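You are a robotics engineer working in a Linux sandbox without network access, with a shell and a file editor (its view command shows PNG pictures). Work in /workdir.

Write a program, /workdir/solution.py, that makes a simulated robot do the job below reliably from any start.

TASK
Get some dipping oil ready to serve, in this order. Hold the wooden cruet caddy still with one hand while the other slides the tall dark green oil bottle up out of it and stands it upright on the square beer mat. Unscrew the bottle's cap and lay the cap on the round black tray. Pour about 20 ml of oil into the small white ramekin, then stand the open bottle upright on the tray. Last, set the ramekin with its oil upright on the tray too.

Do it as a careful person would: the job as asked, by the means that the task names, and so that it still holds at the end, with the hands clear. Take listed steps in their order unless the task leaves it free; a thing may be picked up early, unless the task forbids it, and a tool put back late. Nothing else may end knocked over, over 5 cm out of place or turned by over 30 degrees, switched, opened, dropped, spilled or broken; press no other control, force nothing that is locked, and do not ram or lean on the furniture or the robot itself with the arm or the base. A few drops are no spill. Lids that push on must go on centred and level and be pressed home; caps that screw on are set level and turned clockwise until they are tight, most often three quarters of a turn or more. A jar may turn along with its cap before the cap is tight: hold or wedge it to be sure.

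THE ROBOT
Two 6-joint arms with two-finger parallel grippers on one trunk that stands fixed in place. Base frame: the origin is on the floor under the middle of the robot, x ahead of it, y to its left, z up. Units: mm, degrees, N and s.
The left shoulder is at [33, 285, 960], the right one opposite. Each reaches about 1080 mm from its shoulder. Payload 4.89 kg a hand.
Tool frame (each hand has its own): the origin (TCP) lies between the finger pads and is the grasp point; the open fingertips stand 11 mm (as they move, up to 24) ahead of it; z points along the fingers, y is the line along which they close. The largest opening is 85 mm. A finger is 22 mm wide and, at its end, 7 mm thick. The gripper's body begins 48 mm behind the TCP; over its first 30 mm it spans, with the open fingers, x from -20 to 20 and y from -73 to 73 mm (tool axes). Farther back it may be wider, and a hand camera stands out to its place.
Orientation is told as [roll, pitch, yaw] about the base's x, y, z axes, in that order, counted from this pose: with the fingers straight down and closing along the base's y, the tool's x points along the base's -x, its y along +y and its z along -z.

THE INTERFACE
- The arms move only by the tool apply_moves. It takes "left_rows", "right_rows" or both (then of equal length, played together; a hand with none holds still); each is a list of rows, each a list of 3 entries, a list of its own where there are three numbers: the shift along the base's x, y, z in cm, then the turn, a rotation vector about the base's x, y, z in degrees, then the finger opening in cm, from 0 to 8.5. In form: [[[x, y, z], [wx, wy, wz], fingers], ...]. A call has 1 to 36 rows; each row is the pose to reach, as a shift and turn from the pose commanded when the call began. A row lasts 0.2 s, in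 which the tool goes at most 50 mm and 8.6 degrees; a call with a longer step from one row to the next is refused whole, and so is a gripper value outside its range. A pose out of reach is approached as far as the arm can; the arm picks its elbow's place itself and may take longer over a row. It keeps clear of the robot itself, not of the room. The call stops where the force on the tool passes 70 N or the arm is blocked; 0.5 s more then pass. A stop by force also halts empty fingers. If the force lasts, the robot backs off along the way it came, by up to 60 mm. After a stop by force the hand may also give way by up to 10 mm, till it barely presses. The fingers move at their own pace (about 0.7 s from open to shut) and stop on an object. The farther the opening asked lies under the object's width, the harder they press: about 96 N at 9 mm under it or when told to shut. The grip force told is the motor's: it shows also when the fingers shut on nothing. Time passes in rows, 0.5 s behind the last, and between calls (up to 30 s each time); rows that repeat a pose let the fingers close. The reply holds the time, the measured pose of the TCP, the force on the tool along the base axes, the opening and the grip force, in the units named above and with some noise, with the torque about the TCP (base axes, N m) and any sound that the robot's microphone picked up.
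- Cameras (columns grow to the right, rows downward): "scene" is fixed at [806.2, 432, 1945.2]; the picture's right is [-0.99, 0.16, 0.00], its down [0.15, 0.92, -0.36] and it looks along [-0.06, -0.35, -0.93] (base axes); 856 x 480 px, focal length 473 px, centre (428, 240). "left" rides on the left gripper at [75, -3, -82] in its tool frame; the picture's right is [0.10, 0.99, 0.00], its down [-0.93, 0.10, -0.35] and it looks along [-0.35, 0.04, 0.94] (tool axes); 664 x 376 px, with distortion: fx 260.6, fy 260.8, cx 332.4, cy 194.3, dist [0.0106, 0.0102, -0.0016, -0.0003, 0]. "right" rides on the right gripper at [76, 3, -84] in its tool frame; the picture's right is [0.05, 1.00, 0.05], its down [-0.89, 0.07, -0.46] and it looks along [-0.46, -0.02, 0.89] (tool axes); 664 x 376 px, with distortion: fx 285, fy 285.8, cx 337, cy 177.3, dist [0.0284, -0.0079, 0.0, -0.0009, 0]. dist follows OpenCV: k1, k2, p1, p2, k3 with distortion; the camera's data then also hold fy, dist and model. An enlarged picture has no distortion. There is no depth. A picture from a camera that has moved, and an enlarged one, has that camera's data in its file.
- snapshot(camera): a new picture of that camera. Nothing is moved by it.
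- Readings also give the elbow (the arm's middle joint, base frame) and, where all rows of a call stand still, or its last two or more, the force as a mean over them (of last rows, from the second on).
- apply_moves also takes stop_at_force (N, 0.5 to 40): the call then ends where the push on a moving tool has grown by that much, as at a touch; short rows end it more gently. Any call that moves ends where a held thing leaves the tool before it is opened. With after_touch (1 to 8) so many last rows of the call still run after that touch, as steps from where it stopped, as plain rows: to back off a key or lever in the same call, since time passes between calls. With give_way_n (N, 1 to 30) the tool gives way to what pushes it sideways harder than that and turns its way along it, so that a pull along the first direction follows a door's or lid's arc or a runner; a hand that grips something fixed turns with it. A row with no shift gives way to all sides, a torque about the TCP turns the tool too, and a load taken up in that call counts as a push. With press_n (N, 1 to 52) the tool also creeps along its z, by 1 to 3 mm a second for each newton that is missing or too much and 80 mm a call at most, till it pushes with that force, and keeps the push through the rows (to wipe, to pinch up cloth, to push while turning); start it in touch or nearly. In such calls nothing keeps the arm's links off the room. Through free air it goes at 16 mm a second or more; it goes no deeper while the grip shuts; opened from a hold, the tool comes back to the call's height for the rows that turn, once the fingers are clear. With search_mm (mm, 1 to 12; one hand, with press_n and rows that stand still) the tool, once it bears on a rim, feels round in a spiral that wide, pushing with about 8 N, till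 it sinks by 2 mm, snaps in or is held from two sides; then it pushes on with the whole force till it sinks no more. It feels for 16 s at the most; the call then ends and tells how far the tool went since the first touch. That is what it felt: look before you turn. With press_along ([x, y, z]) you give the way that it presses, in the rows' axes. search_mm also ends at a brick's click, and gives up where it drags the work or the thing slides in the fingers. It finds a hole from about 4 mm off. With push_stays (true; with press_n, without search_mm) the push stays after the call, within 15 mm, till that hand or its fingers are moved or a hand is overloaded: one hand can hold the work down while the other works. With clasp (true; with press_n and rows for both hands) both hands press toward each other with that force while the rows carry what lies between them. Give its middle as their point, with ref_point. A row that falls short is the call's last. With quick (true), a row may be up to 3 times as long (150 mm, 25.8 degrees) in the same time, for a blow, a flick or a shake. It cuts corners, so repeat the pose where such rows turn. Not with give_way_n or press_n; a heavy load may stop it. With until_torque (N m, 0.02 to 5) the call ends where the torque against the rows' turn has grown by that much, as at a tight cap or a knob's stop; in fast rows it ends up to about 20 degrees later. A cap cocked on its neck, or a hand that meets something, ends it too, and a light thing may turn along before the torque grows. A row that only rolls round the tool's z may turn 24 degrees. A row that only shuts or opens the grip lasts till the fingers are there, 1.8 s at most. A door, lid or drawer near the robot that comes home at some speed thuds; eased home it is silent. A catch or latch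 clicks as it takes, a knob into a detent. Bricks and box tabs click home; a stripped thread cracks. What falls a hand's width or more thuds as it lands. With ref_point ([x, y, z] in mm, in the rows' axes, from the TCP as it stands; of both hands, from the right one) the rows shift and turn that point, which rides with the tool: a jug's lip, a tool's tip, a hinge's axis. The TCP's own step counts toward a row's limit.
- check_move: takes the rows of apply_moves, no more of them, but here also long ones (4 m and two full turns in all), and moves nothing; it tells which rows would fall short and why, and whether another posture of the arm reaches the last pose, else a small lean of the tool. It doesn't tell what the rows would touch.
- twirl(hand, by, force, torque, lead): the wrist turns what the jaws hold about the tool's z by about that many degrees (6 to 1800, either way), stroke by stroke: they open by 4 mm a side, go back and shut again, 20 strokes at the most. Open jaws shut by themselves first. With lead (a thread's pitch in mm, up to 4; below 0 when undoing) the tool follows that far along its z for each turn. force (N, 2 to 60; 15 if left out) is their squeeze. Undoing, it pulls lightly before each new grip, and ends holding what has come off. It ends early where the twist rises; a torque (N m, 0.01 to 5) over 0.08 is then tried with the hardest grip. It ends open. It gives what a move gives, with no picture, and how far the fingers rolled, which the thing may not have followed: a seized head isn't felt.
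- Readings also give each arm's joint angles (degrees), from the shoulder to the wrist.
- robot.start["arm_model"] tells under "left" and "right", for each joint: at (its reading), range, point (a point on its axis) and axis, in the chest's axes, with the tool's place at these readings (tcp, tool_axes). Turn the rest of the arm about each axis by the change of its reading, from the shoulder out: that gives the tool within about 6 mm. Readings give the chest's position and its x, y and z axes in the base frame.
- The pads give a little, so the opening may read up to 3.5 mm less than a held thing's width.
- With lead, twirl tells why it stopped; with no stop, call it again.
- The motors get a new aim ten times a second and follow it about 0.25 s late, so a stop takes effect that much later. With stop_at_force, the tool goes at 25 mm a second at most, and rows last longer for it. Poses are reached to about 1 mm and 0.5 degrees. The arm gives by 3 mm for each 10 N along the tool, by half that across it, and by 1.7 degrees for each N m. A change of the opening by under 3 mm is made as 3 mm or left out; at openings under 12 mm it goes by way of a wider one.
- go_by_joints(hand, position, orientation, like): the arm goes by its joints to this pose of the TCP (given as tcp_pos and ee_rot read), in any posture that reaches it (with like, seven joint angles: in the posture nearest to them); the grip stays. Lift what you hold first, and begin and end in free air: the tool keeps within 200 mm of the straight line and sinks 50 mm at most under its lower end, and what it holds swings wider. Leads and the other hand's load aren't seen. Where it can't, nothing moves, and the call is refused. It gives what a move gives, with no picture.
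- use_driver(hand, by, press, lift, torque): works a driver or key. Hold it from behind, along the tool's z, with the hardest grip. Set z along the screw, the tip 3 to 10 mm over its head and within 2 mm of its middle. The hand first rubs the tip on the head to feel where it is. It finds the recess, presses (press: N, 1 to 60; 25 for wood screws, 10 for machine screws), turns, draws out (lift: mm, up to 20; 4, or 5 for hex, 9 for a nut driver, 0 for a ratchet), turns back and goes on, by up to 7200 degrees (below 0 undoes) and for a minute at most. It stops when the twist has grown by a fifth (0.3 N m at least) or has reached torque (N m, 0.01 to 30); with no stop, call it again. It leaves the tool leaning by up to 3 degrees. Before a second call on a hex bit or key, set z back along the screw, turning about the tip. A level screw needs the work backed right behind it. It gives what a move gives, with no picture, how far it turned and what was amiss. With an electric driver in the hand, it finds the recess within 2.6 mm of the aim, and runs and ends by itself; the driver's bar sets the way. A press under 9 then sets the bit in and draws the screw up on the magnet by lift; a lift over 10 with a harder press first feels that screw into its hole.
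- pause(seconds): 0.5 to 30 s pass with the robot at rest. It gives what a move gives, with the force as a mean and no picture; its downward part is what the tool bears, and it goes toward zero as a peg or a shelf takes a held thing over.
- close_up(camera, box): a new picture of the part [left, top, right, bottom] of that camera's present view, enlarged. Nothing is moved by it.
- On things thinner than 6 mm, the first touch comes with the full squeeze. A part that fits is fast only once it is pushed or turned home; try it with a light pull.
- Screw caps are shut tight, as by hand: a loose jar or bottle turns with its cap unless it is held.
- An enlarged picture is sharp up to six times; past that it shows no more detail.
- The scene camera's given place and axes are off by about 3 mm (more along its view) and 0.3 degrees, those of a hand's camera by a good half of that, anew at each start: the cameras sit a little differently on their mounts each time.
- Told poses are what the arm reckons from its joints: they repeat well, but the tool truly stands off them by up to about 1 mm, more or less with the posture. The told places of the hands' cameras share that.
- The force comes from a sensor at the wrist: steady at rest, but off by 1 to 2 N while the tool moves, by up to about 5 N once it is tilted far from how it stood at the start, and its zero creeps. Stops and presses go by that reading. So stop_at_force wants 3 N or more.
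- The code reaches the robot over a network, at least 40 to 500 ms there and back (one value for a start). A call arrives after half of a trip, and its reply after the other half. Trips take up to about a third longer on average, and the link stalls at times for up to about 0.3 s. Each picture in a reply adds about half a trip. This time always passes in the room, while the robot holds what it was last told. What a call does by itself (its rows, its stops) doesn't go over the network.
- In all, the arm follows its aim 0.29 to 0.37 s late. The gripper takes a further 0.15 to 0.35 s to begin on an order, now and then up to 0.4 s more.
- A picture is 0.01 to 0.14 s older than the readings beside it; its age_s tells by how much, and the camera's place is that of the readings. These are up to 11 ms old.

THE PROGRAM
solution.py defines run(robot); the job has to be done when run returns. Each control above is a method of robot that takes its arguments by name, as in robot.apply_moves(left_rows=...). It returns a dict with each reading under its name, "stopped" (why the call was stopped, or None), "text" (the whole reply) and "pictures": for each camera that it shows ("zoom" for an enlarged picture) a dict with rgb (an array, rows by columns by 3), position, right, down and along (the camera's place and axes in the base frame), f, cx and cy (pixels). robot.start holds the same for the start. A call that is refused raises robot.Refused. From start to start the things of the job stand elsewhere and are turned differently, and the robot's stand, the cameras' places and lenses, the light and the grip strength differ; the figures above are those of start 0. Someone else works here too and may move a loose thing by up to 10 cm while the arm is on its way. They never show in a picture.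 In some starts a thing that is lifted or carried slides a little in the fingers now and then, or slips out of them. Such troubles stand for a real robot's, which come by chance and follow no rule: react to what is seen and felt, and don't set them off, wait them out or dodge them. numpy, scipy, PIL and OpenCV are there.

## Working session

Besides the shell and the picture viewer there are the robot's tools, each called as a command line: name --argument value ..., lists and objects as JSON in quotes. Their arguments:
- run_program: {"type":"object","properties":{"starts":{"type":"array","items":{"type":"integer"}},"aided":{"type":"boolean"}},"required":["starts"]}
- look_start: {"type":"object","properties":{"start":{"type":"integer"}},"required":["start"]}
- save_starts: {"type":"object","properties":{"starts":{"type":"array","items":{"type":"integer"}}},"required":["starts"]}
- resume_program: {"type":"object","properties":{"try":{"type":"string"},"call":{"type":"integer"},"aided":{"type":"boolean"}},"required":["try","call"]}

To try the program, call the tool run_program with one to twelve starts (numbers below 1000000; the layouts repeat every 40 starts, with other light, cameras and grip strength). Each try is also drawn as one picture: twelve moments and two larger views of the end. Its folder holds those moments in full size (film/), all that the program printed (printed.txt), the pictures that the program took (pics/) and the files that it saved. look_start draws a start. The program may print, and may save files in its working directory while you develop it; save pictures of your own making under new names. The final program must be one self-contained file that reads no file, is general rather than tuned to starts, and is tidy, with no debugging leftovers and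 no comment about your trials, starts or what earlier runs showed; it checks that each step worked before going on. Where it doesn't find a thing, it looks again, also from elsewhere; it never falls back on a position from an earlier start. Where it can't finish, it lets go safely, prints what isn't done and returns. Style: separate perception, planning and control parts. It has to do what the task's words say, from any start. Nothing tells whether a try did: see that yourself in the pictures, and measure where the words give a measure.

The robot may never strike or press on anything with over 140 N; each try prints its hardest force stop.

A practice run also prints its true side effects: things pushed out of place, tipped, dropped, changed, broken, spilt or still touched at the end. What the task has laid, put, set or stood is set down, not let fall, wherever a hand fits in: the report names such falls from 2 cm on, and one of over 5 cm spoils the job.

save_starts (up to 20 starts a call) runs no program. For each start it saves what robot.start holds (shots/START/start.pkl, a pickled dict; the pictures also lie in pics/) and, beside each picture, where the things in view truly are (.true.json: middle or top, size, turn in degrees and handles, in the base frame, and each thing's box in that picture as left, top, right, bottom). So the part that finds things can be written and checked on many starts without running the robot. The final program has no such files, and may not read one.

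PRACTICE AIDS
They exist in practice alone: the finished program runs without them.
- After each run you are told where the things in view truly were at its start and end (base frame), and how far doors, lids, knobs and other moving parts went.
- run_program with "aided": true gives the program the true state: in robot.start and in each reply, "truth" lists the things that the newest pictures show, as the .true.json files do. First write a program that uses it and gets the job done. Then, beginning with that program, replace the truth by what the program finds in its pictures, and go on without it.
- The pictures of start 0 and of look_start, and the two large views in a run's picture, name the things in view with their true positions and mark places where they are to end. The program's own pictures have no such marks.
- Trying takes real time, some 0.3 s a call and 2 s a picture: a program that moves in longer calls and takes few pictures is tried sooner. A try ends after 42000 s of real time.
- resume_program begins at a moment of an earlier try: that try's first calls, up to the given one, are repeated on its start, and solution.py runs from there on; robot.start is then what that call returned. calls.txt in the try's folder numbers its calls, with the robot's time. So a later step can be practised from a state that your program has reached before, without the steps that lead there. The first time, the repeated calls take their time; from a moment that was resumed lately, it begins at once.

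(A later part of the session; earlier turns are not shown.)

```bash
cd /workdir && sed -n 1,300p parts/20_plan.py
```

```text
# =============================================================================
# Planning
# =============================================================================

FAR = 45.0                  # clearances are not told apart beyond this
LEAST_CLEARANCE, ROUTE_CLEARANCE, ARM_GAP, LINK_PADDING = 2.0, 22.0, 16.0, 6.0
ROOM_START = 350.0          # from here on ahead, the arms keep between the sides of the work
MAX_OVERREACH = 90.0        # or, where they have to, go this far past them
MAX_JOINT_STEP = 30.0
LIFT = 36.0
ROW_TIME = 0.2


def joint_steps(angles):
    return np.abs(np.diff(angles, axis=-2, prepend=angles[..., :1, :])).max(-1)


class Space:
    """The room as one arm has to move in it; others are the balls of the other arm."""

    def __init__(self, world, hand, without=(), others=None):
        if others is None:
            others = world.arm_balls(OTHER[hand]) if OTHER[hand] in world.held else NO_BALLS
        load = world.held.get(hand, ())[:1]
        balls = np.vstack([world.thing_balls((*without, *load)), world.clutter, others + (0, 0, 0, ARM_GAP)])
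        fine = balls[:, 3] <= GRAIN
        self.fine, self.coarse = cKDTree(balls[fine, :3]), balls[~fine]
        self.world, self.hand, self.arm = world, hand, world.arms[hand]

    def distance(self, balls):
        """The gap between each of the balls and the nearest obstacle on the table."""
        points, radii = balls[..., :3].reshape(-1, 3), balls[..., 3].ravel()
        gaps = self.fine.query(points, distance_upper_bound=FAR + 55.0)[0] - GRAIN
        for first in range(0, len(points) if len(self.coarse) else 0, 4000):
            part = slice(first, first + 4000)
            gaps[part] = np.minimum(gaps[part], (cdist(points[part], self.coarse[:, :3]) - self.coarse[:, 3]).min(1))
        return np.minimum(gaps - radii, FAR).reshape(balls.shape[:-1])

    def sweep(self, poses, gear):
        """The balls of the arm and its gear at tool poses."""
        return np.concatenate([self.arm.posture(poses)[1] + (0, 0, 0, LINK_PADDING), placed(poses, gear)], -2)

    def clearance(self, poses, gear):
        """The least gap to the table and the things at tool poses, and how far the arm is past the work's sides."""
        balls, (low, high) = self.sweep(poses, gear), self.world.sides
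        x, y, z, radius = np.moveaxis(balls, -1, 0)
        gaps = np.minimum(self.distance(balls), np.maximum(z - self.world.table_z - 3.0, ROOM_START - x) - radius)
        return gaps.min(-1), (np.minimum(np.maximum(low - y, y - high), x - ROOM_START) + radius).max(-1, initial=0.0)

    def leeway(self, paths):
        """The least leeway of the joints along paths (..., N, 4, 4); below zero where they jump."""
        angles = self.arm.posture(paths)[0]
        return np.where(joint_steps(angles) < MAX_JOINT_STEP, self.arm.leeway(angles), -1.0).min(-1)

    def rate(self, paths, gear, merits=0.0):
        """Adds to the merits of paths (K, N, 4, 4) for room and ease; -inf if they cannot be followed."""
        leeway = self.leeway(paths)
        merits = np.where(leeway > 0, merits + np.interp(leeway, (0, 12, 45), (0, 9, 15)), -np.inf)
        alive = np.isfinite(merits)
        if alive.any():
            room, overreach = self.clearance(paths[alive], gear)
            merits[alive] += np.interp(room.min(-1), (LEAST_CLEARANCE, 12, FAR), (4, 24, 36), left=-np.inf)
            merits[alive] -= np.interp(overreach.max(-1), (0, MAX_OVERREACH), (0, 30), right=np.inf)
        return merits


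class Router:
    """Finds a clear way between two tool poses; a load never leans more than it does at the ends."""

    def __init__(self, space, start, goal, gear):
        self.space, self.ends, self.gear = space, np.array([start, goal]), gear
        room, overreach = space.clearance(self.ends, gear)
        if room[1] < -ARM_GAP / 2 or space.leeway(goal[None]) < 0:
            raise Failure(f"the {space.hand} hand has no room at its goal")
        self.end_room, self.overreach = room - 2.5, overreach.max() + 1.0
        self.end_leeway = min(space.leeway(self.ends[:, None]).min() - 1.0, 0.0)
        self.chance = np.random.default_rng(0)

    def advance(self, a, b):
        """The poses of the straight way from a to b as far as it is clear, and whether all of it is."""
        path = line([a, b], 12.0, 3.5)
        angles = self.space.arm.posture(path)[0]
        good = (self.space.arm.leeway(angles) > self.end_leeway) & (joint_steps(angles) < MAX_JOINT_STEP)
        apart = norm(origin(path)[:, None] - origin(self.ends))
        needed = np.minimum((self.end_room + 0.12 * apart).min(-1), ROUTE_CLEARANCE)
        for first in range(0, len(path), 12):
            part = slice(first, first + 12)
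            room, overreach = self.space.clearance(path[part], self.gear)
            good[part] &= (room >= needed[part]) & (overreach < self.overreach)
            if not good[part].all():
                return path[:max(good.argmin() - 1, 1)], False
        return path, True

    def grow(self, tree, target):
        """Extends a tree, a list of (pose, parent), toward a pose; returns the new branch and whether it got there."""
        marks = np.array([0 * EZ, -200.0 * EZ, 100.0 * EX])
        gaps = norm(transform(np.array([pose for pose, _ in tree]), marks) - transform(target, marks)).sum(-1)
        node = tree[gaps.argmin()]
        path, arrived = self.advance(node[0], target)
        if len(path) > 1:
            node = (path[-1], node)
            tree.append(node)
        branch = []
        while node:
            branch.append(node[0])
            node = node[1]
        return branch, arrived

    def straighten(self, way):
        for _ in range(3):
            fine, way = line(way[::-1], 50.0, 15.0), [way[-1]]
            while len(fine) > 1:
                reached = next((i for i in range(len(fine) - 1, 1, -1) if self.advance(fine[0], fine[i])[1]), 1)
                way, fine = way + [fine[reached]], fine[reached:]
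        return np.array(way[::-1])

    def find(self):
        """Waypoints: straight, in a low hop, or from random trees that grow from both ends, ever wider and higher."""
        start, goal = self.ends
        for way in [self.ends] + [[start, *slide(EZ, hop) @ self.ends, goal] for hop in (14.0, 38.0)]:
            if all(self.advance(*leg)[1] for leg in zip(way[:-1], way[1:])):
                return way
        climb = 0.5 if self.space.hand in self.space.world.held else 2.0
        trees = [[(end, None)] for end in self.ends]
        for count in range(1500):
            self.overreach = max(self.overreach, np.interp(count, (100, 700), (0, MAX_OVERREACH)))
            scatter, height = min(70.0 + 0.5 * count, 200.0), min(40.0 + climb * count, 480.0)
            via = blend(*self.ends, self.chance.uniform(-0.25, 1.25, 1).clip(0, 1))[0]
            shift = (*self.chance.normal(0, scatter, 2) * self.chance.uniform(0.1, 1.2), self.chance.uniform(0, height))
            spin = self.chance.normal(0, scatter / 7 if count % 5 else scatter / 2)
            via = frame(origin(via) + shift, (turn(EZ, spin) @ via)[:3, :3])
            first, _ = self.grow(trees[count % 2], via)
            second, joined = self.grow(trees[1 - count % 2], first[0])
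            if joined:
                way = first[::-1] + second[1:]
                return self.straighten(way[::-1] if count % 2 else way)
        raise Failure(f"the {self.space.hand} hand finds no clear way")


@dataclass
class Grip:
    """A way to hold a thing: the tool's pose in the thing's frame, and the fingers open and shut."""
    thing: str
    pose: np.ndarray
    opening: float
    width: float
    reach: float = 65.0     # length of the straight way in

    @property
    def gear(self):
        return np.vstack([gripper_balls(self.width), placed(inverse(self.pose), SOLIDS[self.thing])])


def pinch(point, yaw, pitch, depth):
    """The tool pose that has a point between its pads, depth ahead of the TCP."""
    return frame(point) @ tool_axes(yaw, pitch) @ slide(EZ, -depth)


NECK_GRIPS = [Grip("bottle", pinch(height * EZ, 0, pitch, 8), 46.0, 22.0)
              for height, pitch in product((238, 255, 270), (20, 30))]
BODY_GRIPS = [Grip("bottle", pinch(120 * EZ, 0, 25, 3), 85.0, 54.0, 75.0)]
RIM_GRIPS = [Grip("ramekin", pinch((0, 42.0 * side, RAMEKIN_HEIGHT - 10), 0, pitch, 14), 32.0, 8.0, 50.0)
             for side, pitch in product((1, -1), (44, 55, 72))]
CAP_GRIP = Grip("cap", pinch(CAP_HEIGHT * EZ, 0, 90, 4), 54.0, 28.0, 50.0)
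CAP_GRIPS = [Grip("cap", pinch(16 * EZ, 0, pitch, depth), 54.0, 28.0, 50.0) for pitch, depth in ((90, 16), (55, 19))]
GRIPS = {"bottle": NECK_GRIPS[2:4] + BODY_GRIPS, "ramekin": RIM_GRIPS, "cap": CAP_GRIPS}
POST_GRIPS = [Grip("caddy", pinch((0, 80.0 * side, height), yaw, pitch, 13), 34.0, 2 * ROD_RADIUS, 55.0)
              for side, height, pitch, yaw in product((1, -1), (125, 170, 220), (20, 38), range(0, 360, 10))]
WALL_GRIPS = [Grip("caddy", pinch(point, azimuth(way * along), pitch, 15), 27.0, CADDY_BOARD, 45.0)
              for point, along in zip(*resample(rectangle(*(CADDY_HALF - CADDY_BOARD / 2), CADDY_WALL - 7), 22.0))
              for way, pitch in product((1, -1), (36, 48, 65))]


@dataclass
class Stance:
    """How a hand takes a thing or sets it down: the path begins at the grip and lifts the thing clear."""
    merit: float
    hand: str
    grip: Grip
    path: np.ndarray

    @property
    def way_in(self):
        return way_in(self.path[0], self.grip.reach)

    @property
    def place(self):
        return self.path[0] @ inverse(self.grip.pose)

    def moved(self, change):
        return replace(self, path=change @ self.path)

    def sweep(self, space):
        return np.vstack([*space.sweep(self.way_in[::2], gripper_balls(self.grip.opening)),
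                          *space.sweep(line(self.path, 30.0, 8.0), self.grip.gear)])


def way_in(poses, reach):
    return poses[..., None, :, :] @ slide(EZ, np.linspace(-reach, 0.0, 7))


def best(options, wanted):
    """The option with the highest merit."""
    choice = max(options, key=lambda option: option.merit, default=None)
    if choice is None:
        raise Failure("no way was found to " + wanted)
    return choice


def ranked(options):
    return sorted(options, key=lambda option: -option.merit)


def stances(space, grip, positions, step=10.0):
    """All ways to hold a round thing that stands upright at one of the positions."""
    poses = (frame(np.reshape(positions, (-1, 1, 3))) @ turn(EZ, np.arange(-150.0, 150.1, step)) @ grip.pose)
    poses = poses.reshape(-1, 4, 4)
    poses = poses[space.leeway(poses[:, None]) > 0]
    lifts = slide(EZ, (0.0, LIFT)) @ poses[:, None]
    merits = space.rate(lifts[:, 1:], grip.gear, space.rate(way_in(poses, grip.reach)[:, ::2], gripper_balls(grip.opening)))
    return [Stance(merit / 2, space.hand, grip, lift) for merit, lift in zip(merits, lifts) if np.isfinite(merit)]


def favour_direct(space, start, ends):
    """The stances, with less merit for those that the load cannot be carried straight to."""
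    paths = np.array([blend(start, end.path[-1], np.linspace(0.1, 0.9, 9)) for end in ends])
    blocked = np.isinf(space.rate(paths, ends[0].grip.gear + (0, 0, 0, 16.0))) if ends else []
    return [replace(end, merit=end.merit - 10.0 * detour) for end, detour in zip(ends, blocked)]


def carrying(world, hand, grips, positions):
    """Ways to take a thing from where it is with a grip that can also set it down at one of the positions."""
    name = grips[0].thing
    space, options = Space(world, hand, [name]), []
    for grip in grips:
        takes = ranked(stances(space, grip, world.position(name), 5.0))
        if name == "cap" and world.cap_tumbled:
            askew = [abs(take.path[0][:3, 1] @ world.poses["cap"][:3, 0]) for take in takes]
            takes = [replace(take, merit=take.merit - 100.0 * sine) for take, sine in zip(takes, askew)]
        ends = favour_direct(space, takes[0].path[-1], stances(space, grip, positions, 25.0)) if takes else []
        if ends:
            end = max(stance.merit for stance in ends)
            options += [replace(take, merit=min(take.merit, end) + 0.2 * take.merit) for take in takes]
    return options


def extractions(world, hand):
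    """Ways to draw the bottle out of the caddy: straight up, or leaning to pass under the handle."""
    space, foot = Space(world, hand, ["bottle"]), world.position("bottle")
    through = world.poses["caddy"][:3, 0]
    yaws, options = np.arange(-120.0, 120.1, 5.0), []
    for grip in NECK_GRIPS:
        ends = mat_stances(space, grip)
        safety = 0.1 * (origin(grip.pose)[2] - 255.0)      # the collar ends a slide
        poses = upright(foot, yaws) @ grip.pose
        merits = space.rate(way_in(poses, grip.reach), gripper_balls(grip.opening))
        alive = np.isfinite(merits) & bool(ends)
        free_part = SOLIDS["bottle"][SOLIDS["bottle"][:, 2] > 130.0]
        gear = np.vstack([gripper_balls(grip.width), placed(inverse(grip.pose), free_part)])
        for lean, away in ((0, -heading(yaws[alive])), (0, -through), (13, through), (18, through)):
            tip = frame(foot + 8.0 * EZ) @ turn(np.cross(EZ, through), lean) @ frame(-foot)
            rise = line([np.eye(4), tip, slide(EZ, 98.0) @ tip]) @ poses[alive, None]
            leave = frame(np.linspace(10.0, 90.0, 9)[:, None] * away[..., None, :]) @ rise[:, -1:]
            rated = space.rate(leave, grip.gear, space.rate(rise, gear, merits[alive]))
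            options += [Stance((merit + max(end.merit for end in ends)) / 4 + safety - 0.3 * lean, hand, grip, path)
                        for merit, path in zip(rated, np.concatenate([rise, leave], 1)) if np.isfinite(merit)]
    return options


def hold_merits(world, hand, grips, others=NO_BALLS, merits=0.0):
    """Adds to the merits of grips of one kind on the caddy; others are the balls of the other arm."""
    poses, alone = world.poses["caddy"] @ np.array([grip.pose for grip in grips]), Space(world, hand, others=NO_BALLS)
    merits = alone.rate(way_in(poses, grips[0].reach)[:, ::2], gripper_balls(grips[0].opening), 2 * merits)
    return Space(world, hand, ["caddy"], others).rate(poses[:, None], gripper_balls(grips[0].width), merits) / 2


def caddy_holds(world, hand, grips, others):
    return [Stance(merit, hand, grip, world.poses["caddy"] @ grip.pose[None])
            for merit, grip in zip(hold_merits(world, hand, grips, others), grips) if np.isfinite(merit)]


def steadying_holds(world):
    """The holds on the caddy that leave the other hand a way to bring the bottle to the mat."""
    options = []
    for hand in HANDS:
        space, tried = Space(world, hand, ["bottle"]), []
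        for take in ranked(extractions(world, hand)):
            wrist = origin(take.path[0] @ slide(EZ, -200.0))
            if len(tried) < 4 and all(norm(wrist - other) > 45.0 for other in tried):
                tried.append(wrist)
                end = best(mat_stances(space, take.grip), "reach the mat")
                sweep = np.vstack([take.sweep(space), end.sweep(space)])
                options += [replace(hold, merit=(hold.merit + 3 * take.merit) / 4 - 4.0 * (hand == tray_hand(world)))
                            for hold in caddy_holds(world, OTHER[hand], POST_GRIPS, sweep)
                            or caddy_holds(world, OTHER[hand], WALL_GRIPS, sweep)]
    return options


def caddy_slides(world, goal, gap=14.0):
    """Ways to slide the caddy to a pose, held by its wall, that keep a gap from the other things."""
```

```bash
cd /workdir && sed -n 301,570p parts/20_plan.py
```

```text
    track = blend(world.poses["caddy"], goal, np.linspace(0.0, 1.0, 7))
    border = transform(track, resample(FOOTPRINTS["caddy"], 8.0)[0])
    gaps = np.min([outside_hull(world.footprint(name), border) for name in ("mat", "tray", "ramekin")]
                  + [cKDTree(world.clutter[:, :2]).query(border[..., :2])[0]], (0, 2))
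    if gaps.min() < min(gaps[0] - 1.0, gap) or outside_hull(world.table, origin(goal)) > -45.0:
        return []
    options = []
    for hand in HANDS:
        paths = track @ np.array([grip.pose for grip in WALL_GRIPS])[:, None]
        merits = np.where(Space(world, hand).leeway(paths) > 0, 0.0, -np.inf)
        for pose in track:
            merits = hold_merits(world.imagine("caddy", pose), hand, WALL_GRIPS, merits=merits)
        options += [Stance(merit, hand, grip, path)
                    for merit, grip, path in zip(merits, WALL_GRIPS, paths) if np.isfinite(merit)]
    return options


def plan_caddy_place(world):
    """The least turn and shift of the caddy that brings it and the bottle within reach of both hands."""
    caddy = world.poses["caddy"]
    nearer = azimuth(world.arms[OTHER[tray_hand(world)]].base - origin(caddy))
    shifts = [0 * EX] + [length * heading(nearer + aside) for length, aside in product((35, 70, 105, 140), (-70, -35, 0, 35))]
    for shift, angle in sorted(product(shifts, spread(75.0, 15.0)), key=lambda move: norm(move[0]) + 0.6 * abs(move[1])):
        goal = frame(shift) @ caddy @ turn(EZ, angle)
        slid = world.imagine("caddy", goal)
        if (caddy_slides(world, goal) and any(hold.merit > 36.0 for hold in steadying_holds(slid))
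                and caddy_returns(slid.imagine("bottle", frame(mat_spots(world)[0])), caddy)):
            return goal
    raise Failure("no way was found to hold the caddy and draw out the bottle")


def caddy_returns(world, home):
    """Ways to slide the caddy back, as near to its first pose as it will go."""
    goals = blend(home, world.poses["caddy"], np.linspace(0.0, 0.3, 7))
    return next(filter(None, (caddy_slides(world, goal, 6.0) for goal in goals if in_place(goal, home))), [])


def in_place(pose, home, slack=1.0):
    change = inverse(home) @ pose
    return norm(origin(change)) < 25.0 * slack and abs(yaw_of(change)) < 15.0 * slack


def vacant(world, name, positions, gap, support=None):
    """The positions at which a thing would keep a gap from the other things."""
    radius, keep = norm(FOOTPRINTS[name]).max(), np.ones(len(positions), bool)
    for other in set(world.poses) - {name, support}:
        keep &= outside_hull(world.footprint(other), positions) > radius + gap
    return positions[keep & (cKDTree(world.clutter[:, :2]).query(positions[:, :2])[0] > radius + gap)]


def mat_spots(world):
    return world.position("mat") + np.vstack([MAT_THICKNESS * EZ, ring(13.0, MAT_THICKNESS, 7)[0]])


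def mat_stances(space, grip):
    """Ways to stand the bottle on the mat, off its middle only for the sake of reach."""
    spots = mat_spots(space.world)
    return stances(space, grip, spots[:1], 5.0) or stances(space, grip, spots[1:], 5.0)


def tray_room(world, name):
    """How far from the tray's middle a thing may be, standing on its flat floor."""
    return TRAY_RADIUS * norm(world.poses["tray"][:3, 0]) - norm(FOOTPRINTS[name]).max() - 16.0


def tray_spots(world, name):
    room = tray_room(world, name) - 22.0
    positions = np.vstack([ring(room, TRAY_FLOOR, 18)[0], ring(room / 2, TRAY_FLOOR, 7)[0]]) + world.position("tray")
    return vacant(world, name, positions, 22.0, "tray")


def table_spots(world, name):
    """The free places on the table that both arms reach most easily."""
    positions = grid(TABLE_X[::4], TABLE_Y[::4], [world.table_z])
    positions = positions[outside_hull(world.table, positions) < -norm(FOOTPRINTS[name]).max()]
    positions = vacant(world, name, positions, 18.0)
    stretch = np.max([norm(positions - arm.base) for arm in world.arms.values()], 0)
    return positions[np.argsort(stretch)[:60:2]]


def tray_hand(world):
    return min(HANDS, key=lambda hand: norm(world.position("tray") - world.arms[hand].base))


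def ramekin_prospect(world):
    """The merit of the best way to get the ramekin onto the tray, straight or by passing it on."""
    spots, grips = tray_spots(world, "ramekin")[::2], RIM_GRIPS[::3]
    merits = [way.merit for hand in HANDS for way in carrying(world, hand, grips, spots)]
    space = Space(world, tray_hand(world), ["ramekin"])
    return max(merits or [end.merit - 10.0 for grip in grips for end in stances(space, grip, spots, 25.0)], default=-100.0)


def plan_tray_place(world, hand, grip):
    """Where to set a thing on the tray so that there is still a way to set down the ramekin."""
    space, options = Space(world, hand), []
    ends = favour_direct(space, world.tools[hand], stances(space, grip, tray_spots(world, grip.thing), 12.0))
    for end in ranked(replace(end, merit=end.merit - 0.01 * norm(origin(end.path[0] - world.tools[hand]))) for end in ends):
        if grip.thing == "ramekin":
            return end
        if len(options) < 6 and all(norm(origin(end.place - other.place)) > 70.0 for other in options):
            options.append(replace(end, merit=end.merit + ramekin_prospect(world.imagine(grip.thing, end.place))))
    return best(options, f"set the {grip.thing} on the tray")


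def plan_relay(world, hand, grip, next_hand, grips):
    """Where to set a thing down on the table for the next hand to take it with one of the grips."""
    options = []
    giver, taker = Space(world, hand), Space(world, next_hand, [grip.thing], NO_BALLS)
    for spot in table_spots(world, grip.thing):
        takes = [take.merit for other in grips for take in stances(taker, other, spot, 20.0)]
        options += [Stance(min(give.merit, max(takes)) + 0.2 * give.merit, hand, grip, give.path)
                    for give in stances(giver, grip, spot) if takes]
    return best(options, f"pass on the {grip.thing}")


def plan_resting_place(world, hand, grip):
    """Where a thing is most easily set down, on the table or the tray."""
    space, spots = Space(world, hand), np.vstack([table_spots(world, grip.thing), tray_spots(world, grip.thing)])
    return best(favour_direct(space, world.tools[hand], stances(space, grip, spots, 15.0)), f"set down the {grip.thing}")


def over_cap(bottle, yaw):
    """The tool pose(s) that grip the cap of a bottle."""
    return bottle @ upright((CAP_TOP - CAP_HEIGHT) * EZ, yaw - yaw_of(bottle)) @ CAP_GRIP.pose


def cap_stances(space, bottle):
    """Ways to take hold of the cap with room for the wrist to go round."""
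    poses = over_cap(bottle, np.arange(-180.0, 180.0, 10.0))
    pose = poses[np.abs(space.arm.posture(poses)[0][:, 5]).argmin()]
    gear = np.vstack(placed(turn(EZ, np.arange(0.0, 360.0, 45.0)), gripper_balls(CAP_GRIP.opening)))
    merit = space.rate(way_in(pose, CAP_GRIP.reach)[None, ::6], gear)[0]
    return [Stance(merit, space.hand, CAP_GRIP, way_in(pose, LIFT)[::-6])] if np.isfinite(merit) else []


def plan_unscrewing(world, hand, grip):
    """Where to hold the bottle, just over the table, for the other hand to reach its cap from above."""
    holder, opener = Space(world, hand), Space(world, OTHER[hand], ["bottle"], NO_BALLS)
    spots = grid(TABLE_X[::4], TABLE_Y[::4], [world.table_z + 30.0])
    stretch = norm((spots - opener.arm.base)[:, :2])
    spots = vacant(world, "bottle", spots[(stretch > 600.0) & (stretch < 800.0)], 15.0, "mat")
    costs = 0.15 * np.maximum(outside_hull(world.table, spots) + 20.0, 0) + 0.02 * norm(spots - holder.arm.base)
    options = []
    for index in np.argsort(costs):
        if len(options) < 10 and cap_stances(opener, frame(spots[index])):
            poses = upright(spots[index], np.arange(-120.0, 120.1, 10.0)) @ grip.pose
            merits = holder.rate(poses[:, None], grip.gear) - costs[index]
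            if np.isfinite(merits.max()):
                pose = poses[merits.argmax()]
                beside = Space(world, OTHER[hand], ["bottle"], holder.sweep(pose, gripper_balls(grip.width)))
                options += [Stance(merits.max() + stance.merit, hand, grip, pose[None])
                            for stance in cap_stances(beside, frame(spots[index]))]
    return best(options, "bring the cap within reach")


POUR_TILTS = np.arange(40.0, 105.0, 4.0)


@dataclass
class Pouring:
    """A way to pour: the tool keeps a yaw and a pitch, and rolls to one side."""
    merit: float
    hand: str
    yaw: float
    pitch: float
    side: int

    def poses(self, world, tilts):
        """Tool poses that lean the bottle by these angles with its mouth low over the ramekin."""
        bottle = inverse(world.held[self.hand][1])
        rolls = self.side * np.arange(0.0, 171.0, 2.0)
        leans = angle_between((tool_axes(self.yaw, self.pitch, rolls) @ bottle)[:, :3, 2], EZ)
        tools = tool_axes(self.yaw, self.pitch, np.interp(tilts, leans, rolls))
        along = (tools @ bottle)[..., :3, 2]
        rise, run = along[..., 2], norm(along[..., :2])
        height = np.maximum(RAMEKIN_HEIGHT + 32.0, TRAY_RIM + 10.0 + 27.0 * run + BOTTLE_HEIGHT * rise)
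        mouth = world.position("ramekin") + height[..., None] * EZ - 5.0 * unit(along * (1, 1, 0))
        return frame(mouth - origin(tools @ bottle) - BOTTLE_HEIGHT * along) @ tools


class Dosing:
    """Plans the dashes in which the oil is poured: for each the bottle leans on briefly and comes back."""

    WANTED, ENOUGH = 20.0, 18.5     # ml
    FLOW = 4.5                      # ml a second that a dash should give
    YIELD = 22.0                    # ml that one more degree lets out of the bottle when it is about level
    SWING = 7.0

    def __init__(self):
        self.oil, self.tilt = 0.0, 67.0

    @property
    def rows(self):
        """How many rows the next dash stays at its full lean."""
        return int(np.clip((self.WANTED - self.oil) / 6.0, 1, 3))

    def dash(self):
        """The bottle's lean, row by row, with a rest in which the oil settles."""
        if self.tilt > POUR_TILTS[-1]:
            raise Failure("no more oil comes")
        return self.tilt - self.SWING * np.r_[1.0, 0.6, 0.15, [0.0] * self.rows, 0.5, [1.0] * 10]

    def note(self, oil):
        """Sets the next lean by what the last dash gave."""
        dose = max(oil - self.oil, 0.0)
        flow = dose / ((self.rows + 0.7) * ROW_TIME)
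        step = np.interp(self.tilt, (60.0, 73.0, 80.0, 83.0), (7.0, 5.0, 2.0, 1.1))
        self.tilt += step if oil < 0.3 else min((dose + 2.0 * (self.FLOW - flow)) / self.YIELD, 0.5) * step
        self.oil = oil


def viewpoints(space, target, distances, elevations, width):
    """Tool poses from which the hand's camera has a clear sight of a target, with their merits."""
    distance, elevation, yaw = grid(distances, elevations, np.arange(-170.0, 180.0, 10.0)).T
    eyes = target + distance[:, None] * -tool_axes(yaw, elevation)[:, :3, 2]
    axes = tool_axes(yaw, elevation + 10.0)
    poses = frame(eyes - origin(axes @ space.arm.mount)) @ axes
    merits = space.rate(poses[:, None], gripper_balls(85.0), np.where(origin(poses)[:, 0] > ROOM_START, 0.0, -np.inf))
    alive, share = np.isfinite(merits), np.linspace(0.03, 0.9, 30)
    rays = balls_at(target + share[:, None] * (eyes[alive, None] - target), width * (1 - share))
    merits[alive] += np.where(space.distance(rays).min(-1) > 0, -0.04 * distance[alive], -np.inf)
    return poses, merits


def plan_watch(world, pouring):
    """The pose, with its merit, from which the free hand best sees the oil rise in the ramekin."""
    poses = pouring.poses(world, POUR_TILTS[::2])
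    sweep = Space(world, pouring.hand).sweep(poses, world.gear(pouring.hand))
    target = world.position("ramekin") + 8.0 * EZ
    watcher = OTHER[pouring.hand]
    sight_space = Space(world, watcher, ["ramekin", "bottle"], np.vstack(sweep[5:8]))
    views, merits = viewpoints(sight_space, target, (240, 330, 440, 580, 740), (40, 48, 56), 26.0)
    merits = Space(world, watcher, ["bottle"], np.vstack(sweep)).rate(views[:, None], gripper_balls(85.0), merits)
    body = origin(poses[6] @ inverse(world.held[pouring.hand][1])) - target
    aside = np.abs(wrap(azimuth(origin(views) - target) - azimuth(body)))
    merits += np.interp(aside, (0, 70, 125, 180), (0, 21, 21, 11))
    return views[merits.argmax()], merits.max()


def pourings(world, hand):
    """The best few ways to pour that the other hand can watch."""
    ways = [Pouring(0.0, hand, *way) for way in product(range(-130, 131, 10), (25, 35, 45, 55), (1, -1))]
    paths = np.array([way.poses(world, POUR_TILTS) for way in ways])
    merits, options = Space(world, hand, ["ramekin"]).rate(paths, world.gear(hand)), []
    for index in np.argsort(-merits)[:np.isfinite(merits).sum()]:
        way = ways[index]
        if sum(np.isfinite(option.merit) for option in options) < 5 and not any(
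                way.side == other.side and abs(way.yaw - other.yaw) < 15 for other in options):
            way.merit = merits[index] + 0.4 * plan_watch(world, way)[1]
            options.append(way)
    return [way for way in options if np.isfinite(way.merit)]


def plan_lookout(world, hand, others):
    """A pose back from the table, out of the other arm's way, from which the hand overlooks the work."""
    side = -world.arms[hand].sign
    positions = grid((420, 500), world.middle[1] + side * np.arange(140.0, 600.0, 60.0),
                     world.table_z + np.array([480.0, 600.0]))
    poses = frame(positions) @ tool_axes(azimuth(world.middle + 100.0 * EX - positions), 62.0)
    usual = np.array([500.0, 0.6 * world.middle[1] + side * 330.0, world.table_z + 480.0])
    merits = 8.0 * (norm(positions - origin(world.tools[hand])) < 10.0) - 0.03 * norm(positions - usual)
    merits = Space(world, hand, others=others + (0, 0, 0, 25.0)).rate(poses[:, None], gripper_balls(85.0), merits)
    if not np.isfinite(merits.max()):
        raise Failure(f"the {hand} hand finds no place to wait")
    return poses[merits.argmax()]
```

```bash
cd /workdir && cat parts/00_base.py parts/05_model.py
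```

```text
"""Get dipping oil ready to serve with a two-armed robot.

The file has five parts: geometry, perception (outlines of the things fitted to
the pictures), planning (kinematics, clearances, grasps and paths), control
(the calls to the robot) and the job itself.  Lengths are in mm, angles in
degrees, and poses are 4 x 4 matrices in the base frame.
"""
from copy import copy
from dataclasses import dataclass, replace
from functools import cached_property
from itertools import chain, product

import cv2
import numpy as np
from scipy.linalg import block_diag
from scipy.spatial import ConvexHull, cKDTree
from scipy.spatial.distance import cdist
from scipy.spatial.transform import Rotation

HANDS = ("left", "right")
OTHER = {"left": "right", "right": "left"}
EX, EY, EZ = np.eye(3)

# Nominal shapes.  A thing's frame has its origin in the middle of its foot.
BOTTLE_PROFILE = np.array([(0, 27), (160, 27), (222, 11), (313, 11)], float)   # height, radius
BOTTLE_HEIGHT, COLLAR_RADIUS = 313.0, 14.5
CAP_RADIUS, CAP_HEIGHT, CAP_TOP = 14.0, 22.0, 316.0
CADDY_HALF = np.array([80.0, 83.0])
CADDY_WALL, CADDY_FLOOR, CADDY_BOARD = 82.0, 8.0, 7.0
ROD_RADIUS = 4.5
HANDLE_HALF = np.array([(79, 82), (81, 270), (77, 285), (51, 341), (41, 358),
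                        (28, 371), (14, 378), (0, 380.5)])                     # y, z
RAMEKIN_RADIUS, RAMEKIN_HEIGHT, RAMEKIN_BEAD = 45.3, 46.0, 2.5
MAT_HALF, MAT_THICKNESS = 50.0, 1.7
TRAY_RADIUS, TRAY_RIM, TRAY_FLOOR = 175.0, 24.0, 5.0
USUAL_TABLE_HEIGHT = 745.0      # where the search begins; the cameras tell the true one


class Failure(Exception):
    """A step could not be done."""


# =============================================================================
# Geometry
# =============================================================================

def norm(v):
    return np.linalg.norm(v, axis=-1)


def unit(v):
    v = np.asarray(v, float)
    return v / np.maximum(norm(v), 1e-9)[..., None]


def wrap(angle):
    return (angle + 180.0) % 360.0 - 180.0


def heading(angle):
    """Level unit vector(s) at an azimuth."""
    a = np.radians(angle)
    return np.stack([np.cos(a), np.sin(a), np.zeros_like(a)], -1)


def azimuth(v):
    return np.degrees(np.arctan2(v[..., 1], v[..., 0]))


def angle_between(a, b):
    return np.degrees(np.arccos(np.clip(np.sum(unit(a) * unit(b), -1), -1, 1)))


def frame(position=(0, 0, 0), axes=np.eye(3)):
    position, axes = np.asarray(position, float), np.asarray(axes, float)
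    pose = np.zeros(np.broadcast_shapes(position.shape[:-1], axes.shape[:-2]) + (4, 4))
    pose[..., :3, :3], pose[..., :3, 3], pose[..., 3, 3] = axes, position, 1.0
    return pose


def turn(axis, angle):
    """Pose(s) that turn about an axis through the origin."""
    vector = np.asarray(axis, float) * np.asarray(angle, float)[..., None]
    axes = Rotation.from_rotvec(vector.reshape(-1, 3), degrees=True).as_matrix()
    return frame(axes=axes.reshape(vector.shape + (3,)))


def slide(axis, distance):
    """Pose(s) that shift along an axis."""
    return frame(np.asarray(axis, float) * np.asarray(distance, float)[..., None])


def upright(position, yaw=0.0):
    return frame(position) @ turn(EZ, yaw)


def origin(pose):
    return pose[..., :3, 3]


def yaw_of(pose):
    return azimuth(pose[..., :3, 0])


def inverse(pose):
    return np.linalg.inv(pose)


def rotate(pose, vectors):
    return vectors @ np.swapaxes(pose[..., :3, :3], -1, -2)


def transform(pose, points):
    """Points (M, 3) as pose(s) (..., 4, 4) place them: (..., M, 3)."""
    return rotate(pose, points) + origin(pose)[..., None, :]


def turn_between(a, b):
    """Rotation vector, in base axes, that takes pose a to pose(s) b."""
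    return Rotation.from_matrix(b[..., :3, :3] @ a[:3, :3].T).as_rotvec(degrees=True)


def blend(a, b, shares):
    """Poses at these shares of the straight way from a to b."""
    return frame(origin(a) + shares[:, None] * (origin(b) - origin(a)), (turn(turn_between(a, b), shares) @ a)[:, :3, :3])


def line(poses, step=10.0, step_angle=3.0):
    """Poses along straight legs through the given ones, both ends included."""
    path = [poses[0][None]]
    for a, b in zip(poses[:-1], poses[1:]):
        count = np.ceil(max(norm(origin(b) - origin(a)) / step, norm(turn_between(a, b)) / step_angle, 1e-6))
        path.append(blend(a, b, np.arange(1, count + 1) / count))
    return np.concatenate(path)


def resample(corners, step):
    """Evenly spaced points of a polyline, and its directions there."""
    corners = np.asarray(corners, float)
    legs = np.diff(corners, axis=0)
    run = np.r_[0, np.cumsum(norm(legs))]
    count = max(1, round(run[-1] / step))
    at = (np.arange(count) + 0.5) * run[-1] / count
    points = np.stack([np.interp(at, run, column) for column in corners.T], -1)
    return points, unit(legs)[np.searchsorted(run, at) - 1]


def ring(radius, height, count):
    """Points of a level circle, anticlockwise, and its directions there."""
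    angles = (np.arange(count) + 0.5) * 360.0 / count
    return radius * heading(angles) + height * EZ, heading(angles + 90.0)


def rectangle(half_x, half_y, height):
    return [(sx * half_x, sy * half_y, height)
            for sx, sy in ((1, -1), (1, 1), (-1, 1), (-1, -1), (1, -1))]


def grid(*ranges):
    return np.stack(np.meshgrid(*ranges, indexing="ij"), -1).reshape(-1, len(ranges)).astype(float)


def spread(half, step):
    """Multiples of step that cover -half .. half."""
    count = int(np.ceil(half / step - 0.5))
    return step * np.arange(-count, count + 1)


def handle_curve():
    side = np.vstack([HANDLE_HALF, HANDLE_HALF[-2::-1] * (-1, 1)])
    return np.c_[np.zeros(len(side)), side]


# =============================================================================
# Models of the robot and the things, as balls (x, y, z, radius)
# =============================================================================

GRAIN = 4.5
NO_BALLS = np.zeros((0, 4))
FINGERS_DOWN = np.diag([-1.0, 1.0, -1.0, 1.0])


def balls_at(points, radius):
    points = np.asarray(points, float)
    return np.concatenate([points, np.broadcast_to(radius, points.shape[:-1])[..., None]], -1)


def placed(pose, balls):
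    return balls_at(transform(pose, balls[:, :3]), balls[:, 3])


def bottle_solid():
    heights = np.r_[27.0:220.0:14.0, 226.0:290.0:9.0]
    return np.vstack([balls_at(heights[:, None] * EZ, np.interp(heights, *BOTTLE_PROFILE.T)),
                      balls_at([294.0 * EZ, 304.0 * EZ], 15.5), balls_at(ring(22.5, GRAIN, 10)[0], GRAIN)])


def caddy_solid():
    walls = [resample(rectangle(*(CADDY_HALF - 4.0), height), 7.0)[0]
             for height in np.arange(CADDY_WALL - 4.0, 0.0, -9.0)]
    return np.vstack([balls_at(np.vstack(walls + [resample(handle_curve(), 4.0)[0]]), GRAIN),
                      balls_at(grid([40], [-42, 42], [50, 76]), 22.0)])


SOLIDS = {"bottle": bottle_solid(), "caddy": caddy_solid(), "mat": NO_BALLS,
          "cap": balls_at([CAP_HEIGHT / 2 * EZ], 16.0),
          "tray": balls_at(ring(TRAY_RADIUS - GRAIN, TRAY_RIM - GRAIN, 150)[0], GRAIN),
          "ramekin": balls_at(np.vstack([ring(40.5, height, 26)[0] for height in (5, 24, 41.5)]), GRAIN)}
FOOTPRINTS = {"bottle": ring(27.0, 0, 12)[0], "cap": ring(CAP_RADIUS, 0, 8)[0],
              "ramekin": ring(RAMEKIN_RADIUS, 0, 16)[0], "tray": ring(TRAY_RADIUS, 0, 36)[0],
              "mat": np.array(rectangle(MAT_HALF, MAT_HALF, 0)), "caddy": np.array(rectangle(*CADDY_HALF, 0))}


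def gripper_balls(opening):
    """The gripper with its camera, in the tool frame."""
    half, tip = opening / 2, 26.0 - 13.0 * (opening / 85.0) ** 2.7
    side = np.vstack([balls_at(grid([-6.5, 6.5], [half + 3.5], tip - np.array([4, 13, 23, 33])), GRAIN),
                      balls_at([(0, half + 10, tip - 44), (0, half + 16, tip - 60)], [12.0, 14.0]),
                      balls_at([(0, 16 + 0.5 * half, -50), (0, 44 + 0.22 * half, -72), (0, 18, -74)], 20.0),
                      balls_at([(82, 12, -98), (-42, 6, -100)], 23.0)])
    return np.vstack([side, side * (1, -1, 1, 1), balls_at([(55, 0, -125)], 24.0),
                      balls_at(grid([0], [0], [-112, -145, -180, -215, -255]), [38, 40, 40, 42, 52])])


def tool_axes(yaw, pitch, roll=0.0):
    """The tool pointing along an azimuth and down by pitch; unrolled, its camera is underneath."""
    return turn(EZ, yaw) @ turn(EY, np.asarray(pitch) - 90.0) @ FINGERS_DOWN @ turn(EZ, roll)


def tool_pose(reply, hand):
    axes = Rotation.from_euler("xyz", reply[hand + "_ee_rot"], degrees=True).as_matrix()
    return frame(reply[hand + "_tcp_pos"], axes) @ FINGERS_DOWN


class Arm:
    """Inverse kinematics of an arm in the posture it starts in: elbow up, wrist unflipped."""

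    def __init__(self, hand, start):
        model = start["arm_model"][hand]
        base, _, _, elbow, wrist, bend, centre = np.array(model["point"], float)
        across = np.array(model["axis"][1])
        self.sign = np.sign(model["axis"][0][2])
        self.base = base + start["chest position"]
        self.offset = abs((bend - base) @ across)
        self.upper, self.fore = (norm(np.cross(link, across)) for link in (elbow - base, wrist - elbow))
        self.link = abs((centre - bend) @ model["axis"][5])
        self.tool = (model["tcp"] - bend) @ np.array(model["tool_axes"][2])
        self.limits = np.delete(np.array(model["range"], float), 2, 0) + (4.0, -4.0)
        self.limits[2, 0], self.limits[4] = 10.0, (12.0, 146.0)     # not stretched, not folded against itself
        self.mount = inverse(tool_pose(start, hand)) @ View(hand, start["pictures"][hand]).pose

    def posture(self, poses):
        """Joint angles (..., 6) for tool poses, and the balls of the links (..., M, 4)."""
        x, z = poses[..., :3, 0], poses[..., :3, 2]
        centre = origin(poses) - self.tool * z - self.base
        out = np.sqrt(np.maximum(norm(centre[..., :2]) ** 2 - self.offset ** 2, 1.0))
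        swing = azimuth(centre) - self.sign * np.degrees(np.arctan2(self.offset, out))
        ahead, inward = heading(swing), self.sign * heading(swing + 90.0)
        dip = np.arctan2(-np.sum(z * ahead, -1), -z[..., 2])
        link = np.cos(dip)[..., None] * ahead - np.sin(dip)[..., None] * EZ
        out, up = out - self.link * np.cos(dip), centre[..., 2] + self.link * np.sin(dip)
        bend = np.arccos(np.clip((out ** 2 + up ** 2 - self.upper ** 2 - self.fore ** 2)
                                 / (2 * self.upper * self.fore), -1, 1))
        lean = np.arctan2(out, up) - np.arctan2(self.fore * np.sin(bend), self.upper + self.fore * np.cos(bend))
        roll = np.arctan2(self.sign * np.sum(np.cross(x, link) * z, -1), -np.sum(x * link, -1))
        angles = np.stack([self.sign * swing, np.degrees(lean), np.degrees(bend),
                           wrap(np.degrees(lean + bend - dip) - 100.0) + 100.0,
                           angle_between(z, inward), np.degrees(roll)], -1)

        elbow = self.upper * (np.sin(lean)[..., None] * ahead + np.cos(lean)[..., None] * EZ)
        wrist = out[..., None] * ahead + up[..., None] * EZ
        parts = [(elbow, 62.0), (wrist - 8.0 * inward, 52.0), (wrist + 65.0 * inward, 44.0),
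                 (wrist + self.offset * inward - 12.0 * link, 52.0), (wrist + self.offset * inward + 45.0 * link, 44.0)]
        parts += [(elbow + share * (wrist - elbow), 46.0) for share in np.arange(1, 8) / 8]
        parts += [(share * elbow + 150.0 * inward, 70.0) for share in (0.25, 0.5, 0.75, 1.0)]
        points, radii = zip(*parts)
        return angles, balls_at(self.base + np.stack(points, -2), radii)

    def leeway(self, angles):
        """Degrees to the nearest joint limit; below zero the pose is out of reach."""
        return np.minimum(angles - self.limits[:, 0], self.limits[:, 1] - angles).min(-1)


class World:
    """What is known of the room and the robot."""

    def __init__(self, start):
        self.arms = {hand: Arm(hand, start) for hand in HANDS}
        self.tools, self.openings = {}, {}
        self.poses = {}             # thing -> pose
        self.held = {}              # hand -> (thing, tool pose in the thing's frame)
        self.dropped = set()        # things that have to be found and taken up again
        self.capped = True
        self.cap_tumbled = False    # it may then lie on its side, along its x
        self.table_z = None
        self.table = None           # points known to lie on the table
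        self.middle = None          # of the things, as they stood at first
        self.sides = None           # least and greatest y at which there is surely no wall
        self.clutter = NO_BALLS
        self.update(start)

    def update(self, reply):
        for hand in HANDS:
            self.tools[hand], self.openings[hand] = tool_pose(reply, hand), max(reply[hand + "_grip_width"], 0.0)
        for hand, (name, grip) in self.held.items():
            if name != "caddy":
                self.poses[name] = self.tools[hand] @ inverse(grip)

    def outline_work(self):
        """Takes the table and the free room around it from where the things stand."""
        corners = np.vstack([self.footprint(name) for name in self.poses])
        nearest, ends = corners[corners[:, 0].argmin()], corners[corners[:, 1].argsort()[[0, -1]]]
        ends[:, 0] = np.minimum(ends[:, 0], nearest[0] + 0.14 * np.abs(ends[:, 1] - nearest[1]))
        self.table = np.vstack([corners, ends])     # its near edge is about square to the robot
        self.middle = np.mean([self.position(name) for name in self.poses], 0)
        self.sides = min(self.middle[1] - 610.0, ends[0, 1] - 150.0), max(self.middle[1] + 610.0, ends[1, 1] + 150.0)

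    def note_obstacle(self, hand, way):
        """Marks the room just ahead of an arm that was blocked on a way as taken."""
        at = norm(origin(way - self.tools[hand])).argmin()
        now, before, after = self.arms[hand].posture(np.array([self.tools[hand], *way.take([at - 1, at + 1], 0, mode="clip")]))[1]
        marks = now[:, :3] + unit((after - before)[:, :3]) * (now[:, 3:] + GRAIN)
        self.clutter = np.vstack([self.clutter, balls_at(marks[marks[:, 0] > 300.0], GRAIN)])

    def parts(self, name):
        return ("bottle", "cap") if self.capped and name in ("bottle", "cap") else (name,)

    def riders(self, name):
        """The things that stand on or in a thing."""
        return [other for other in ("bottle", "cap", "ramekin")
                if name in ("caddy", "tray") and other in self.poses and not self.holder(other)
                and outside_hull(self.footprint(name), self.position(other)) < 0]

    def set_pose(self, name, pose):
        if norm(transform(pose, FOOTPRINTS[name]) - self.footprint(name)).max() > 10.0:
            for rider in self.riders(name):
                self.poses[rider] = frame(origin(pose @ inverse(self.poses[name]) @ self.poses[rider]))
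        self.poses[name] = pose
        if self.holder(name):
            self.attach(self.holder(name), name)

    def attach(self, hand, name):
        self.held[hand] = name, inverse(self.poses[name]) @ self.tools[hand]

    def let_go(self, hand):
        """Takes what a hand held to stand upright straight under where it was."""
        if hand in self.held:
            name, grip = self.held.pop(hand)
            pose = self.tools[hand] @ inverse(grip)
            height = self.table_z if name == "caddy" else self.ground(origin(pose))
            self.set_pose(name, upright((*origin(pose)[:2], height), yaw_of(pose)))

    def ground(self, position):
        floors = {"caddy": CADDY_FLOOR, "tray": TRAY_FLOOR, "mat": MAT_THICKNESS}
        return self.table_z + sum(floor for name, floor in floors.items() if outside_hull(self.footprint(name), position) < 0)

    def imagine(self, name, pose):
        """The world as it would be with a thing set down and both hands free."""
        later = copy(self)
        later.poses, later.held = dict(self.poses), {}
        later.set_pose(name, pose)
        return later

    def holder(self, name):
        return next((hand for hand, (held, _) in self.held.items() if held == name), None)

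    def position(self, name):
        return origin(self.poses[name])

    def footprint(self, name):
        return transform(self.poses[name], FOOTPRINTS[name])

    def bottle_in_caddy(self):
        x, y, z = origin(inverse(self.poses["caddy"]) @ self.poses["bottle"])
        return max(abs(x), abs(y)) < CADDY_HALF[0] and z < CADDY_WALL

    def gear(self, hand):
        """The gripper and its load, in the tool frame."""
        balls = gripper_balls(self.openings[hand])
        if hand in self.held:
            name, grip = self.held[hand]
            balls = np.vstack([balls, placed(inverse(grip), SOLIDS[name])])
        return balls

    def arm_balls(self, hand):
        tool = self.tools[hand]
        return np.vstack([self.arms[hand].posture(tool)[1], placed(tool, gripper_balls(self.openings[hand]))])

    def thing_balls(self, without=()):
        return np.vstack([NO_BALLS] + [placed(pose, SOLIDS[name])
                                       for name, pose in self.poses.items() if name not in without])
```

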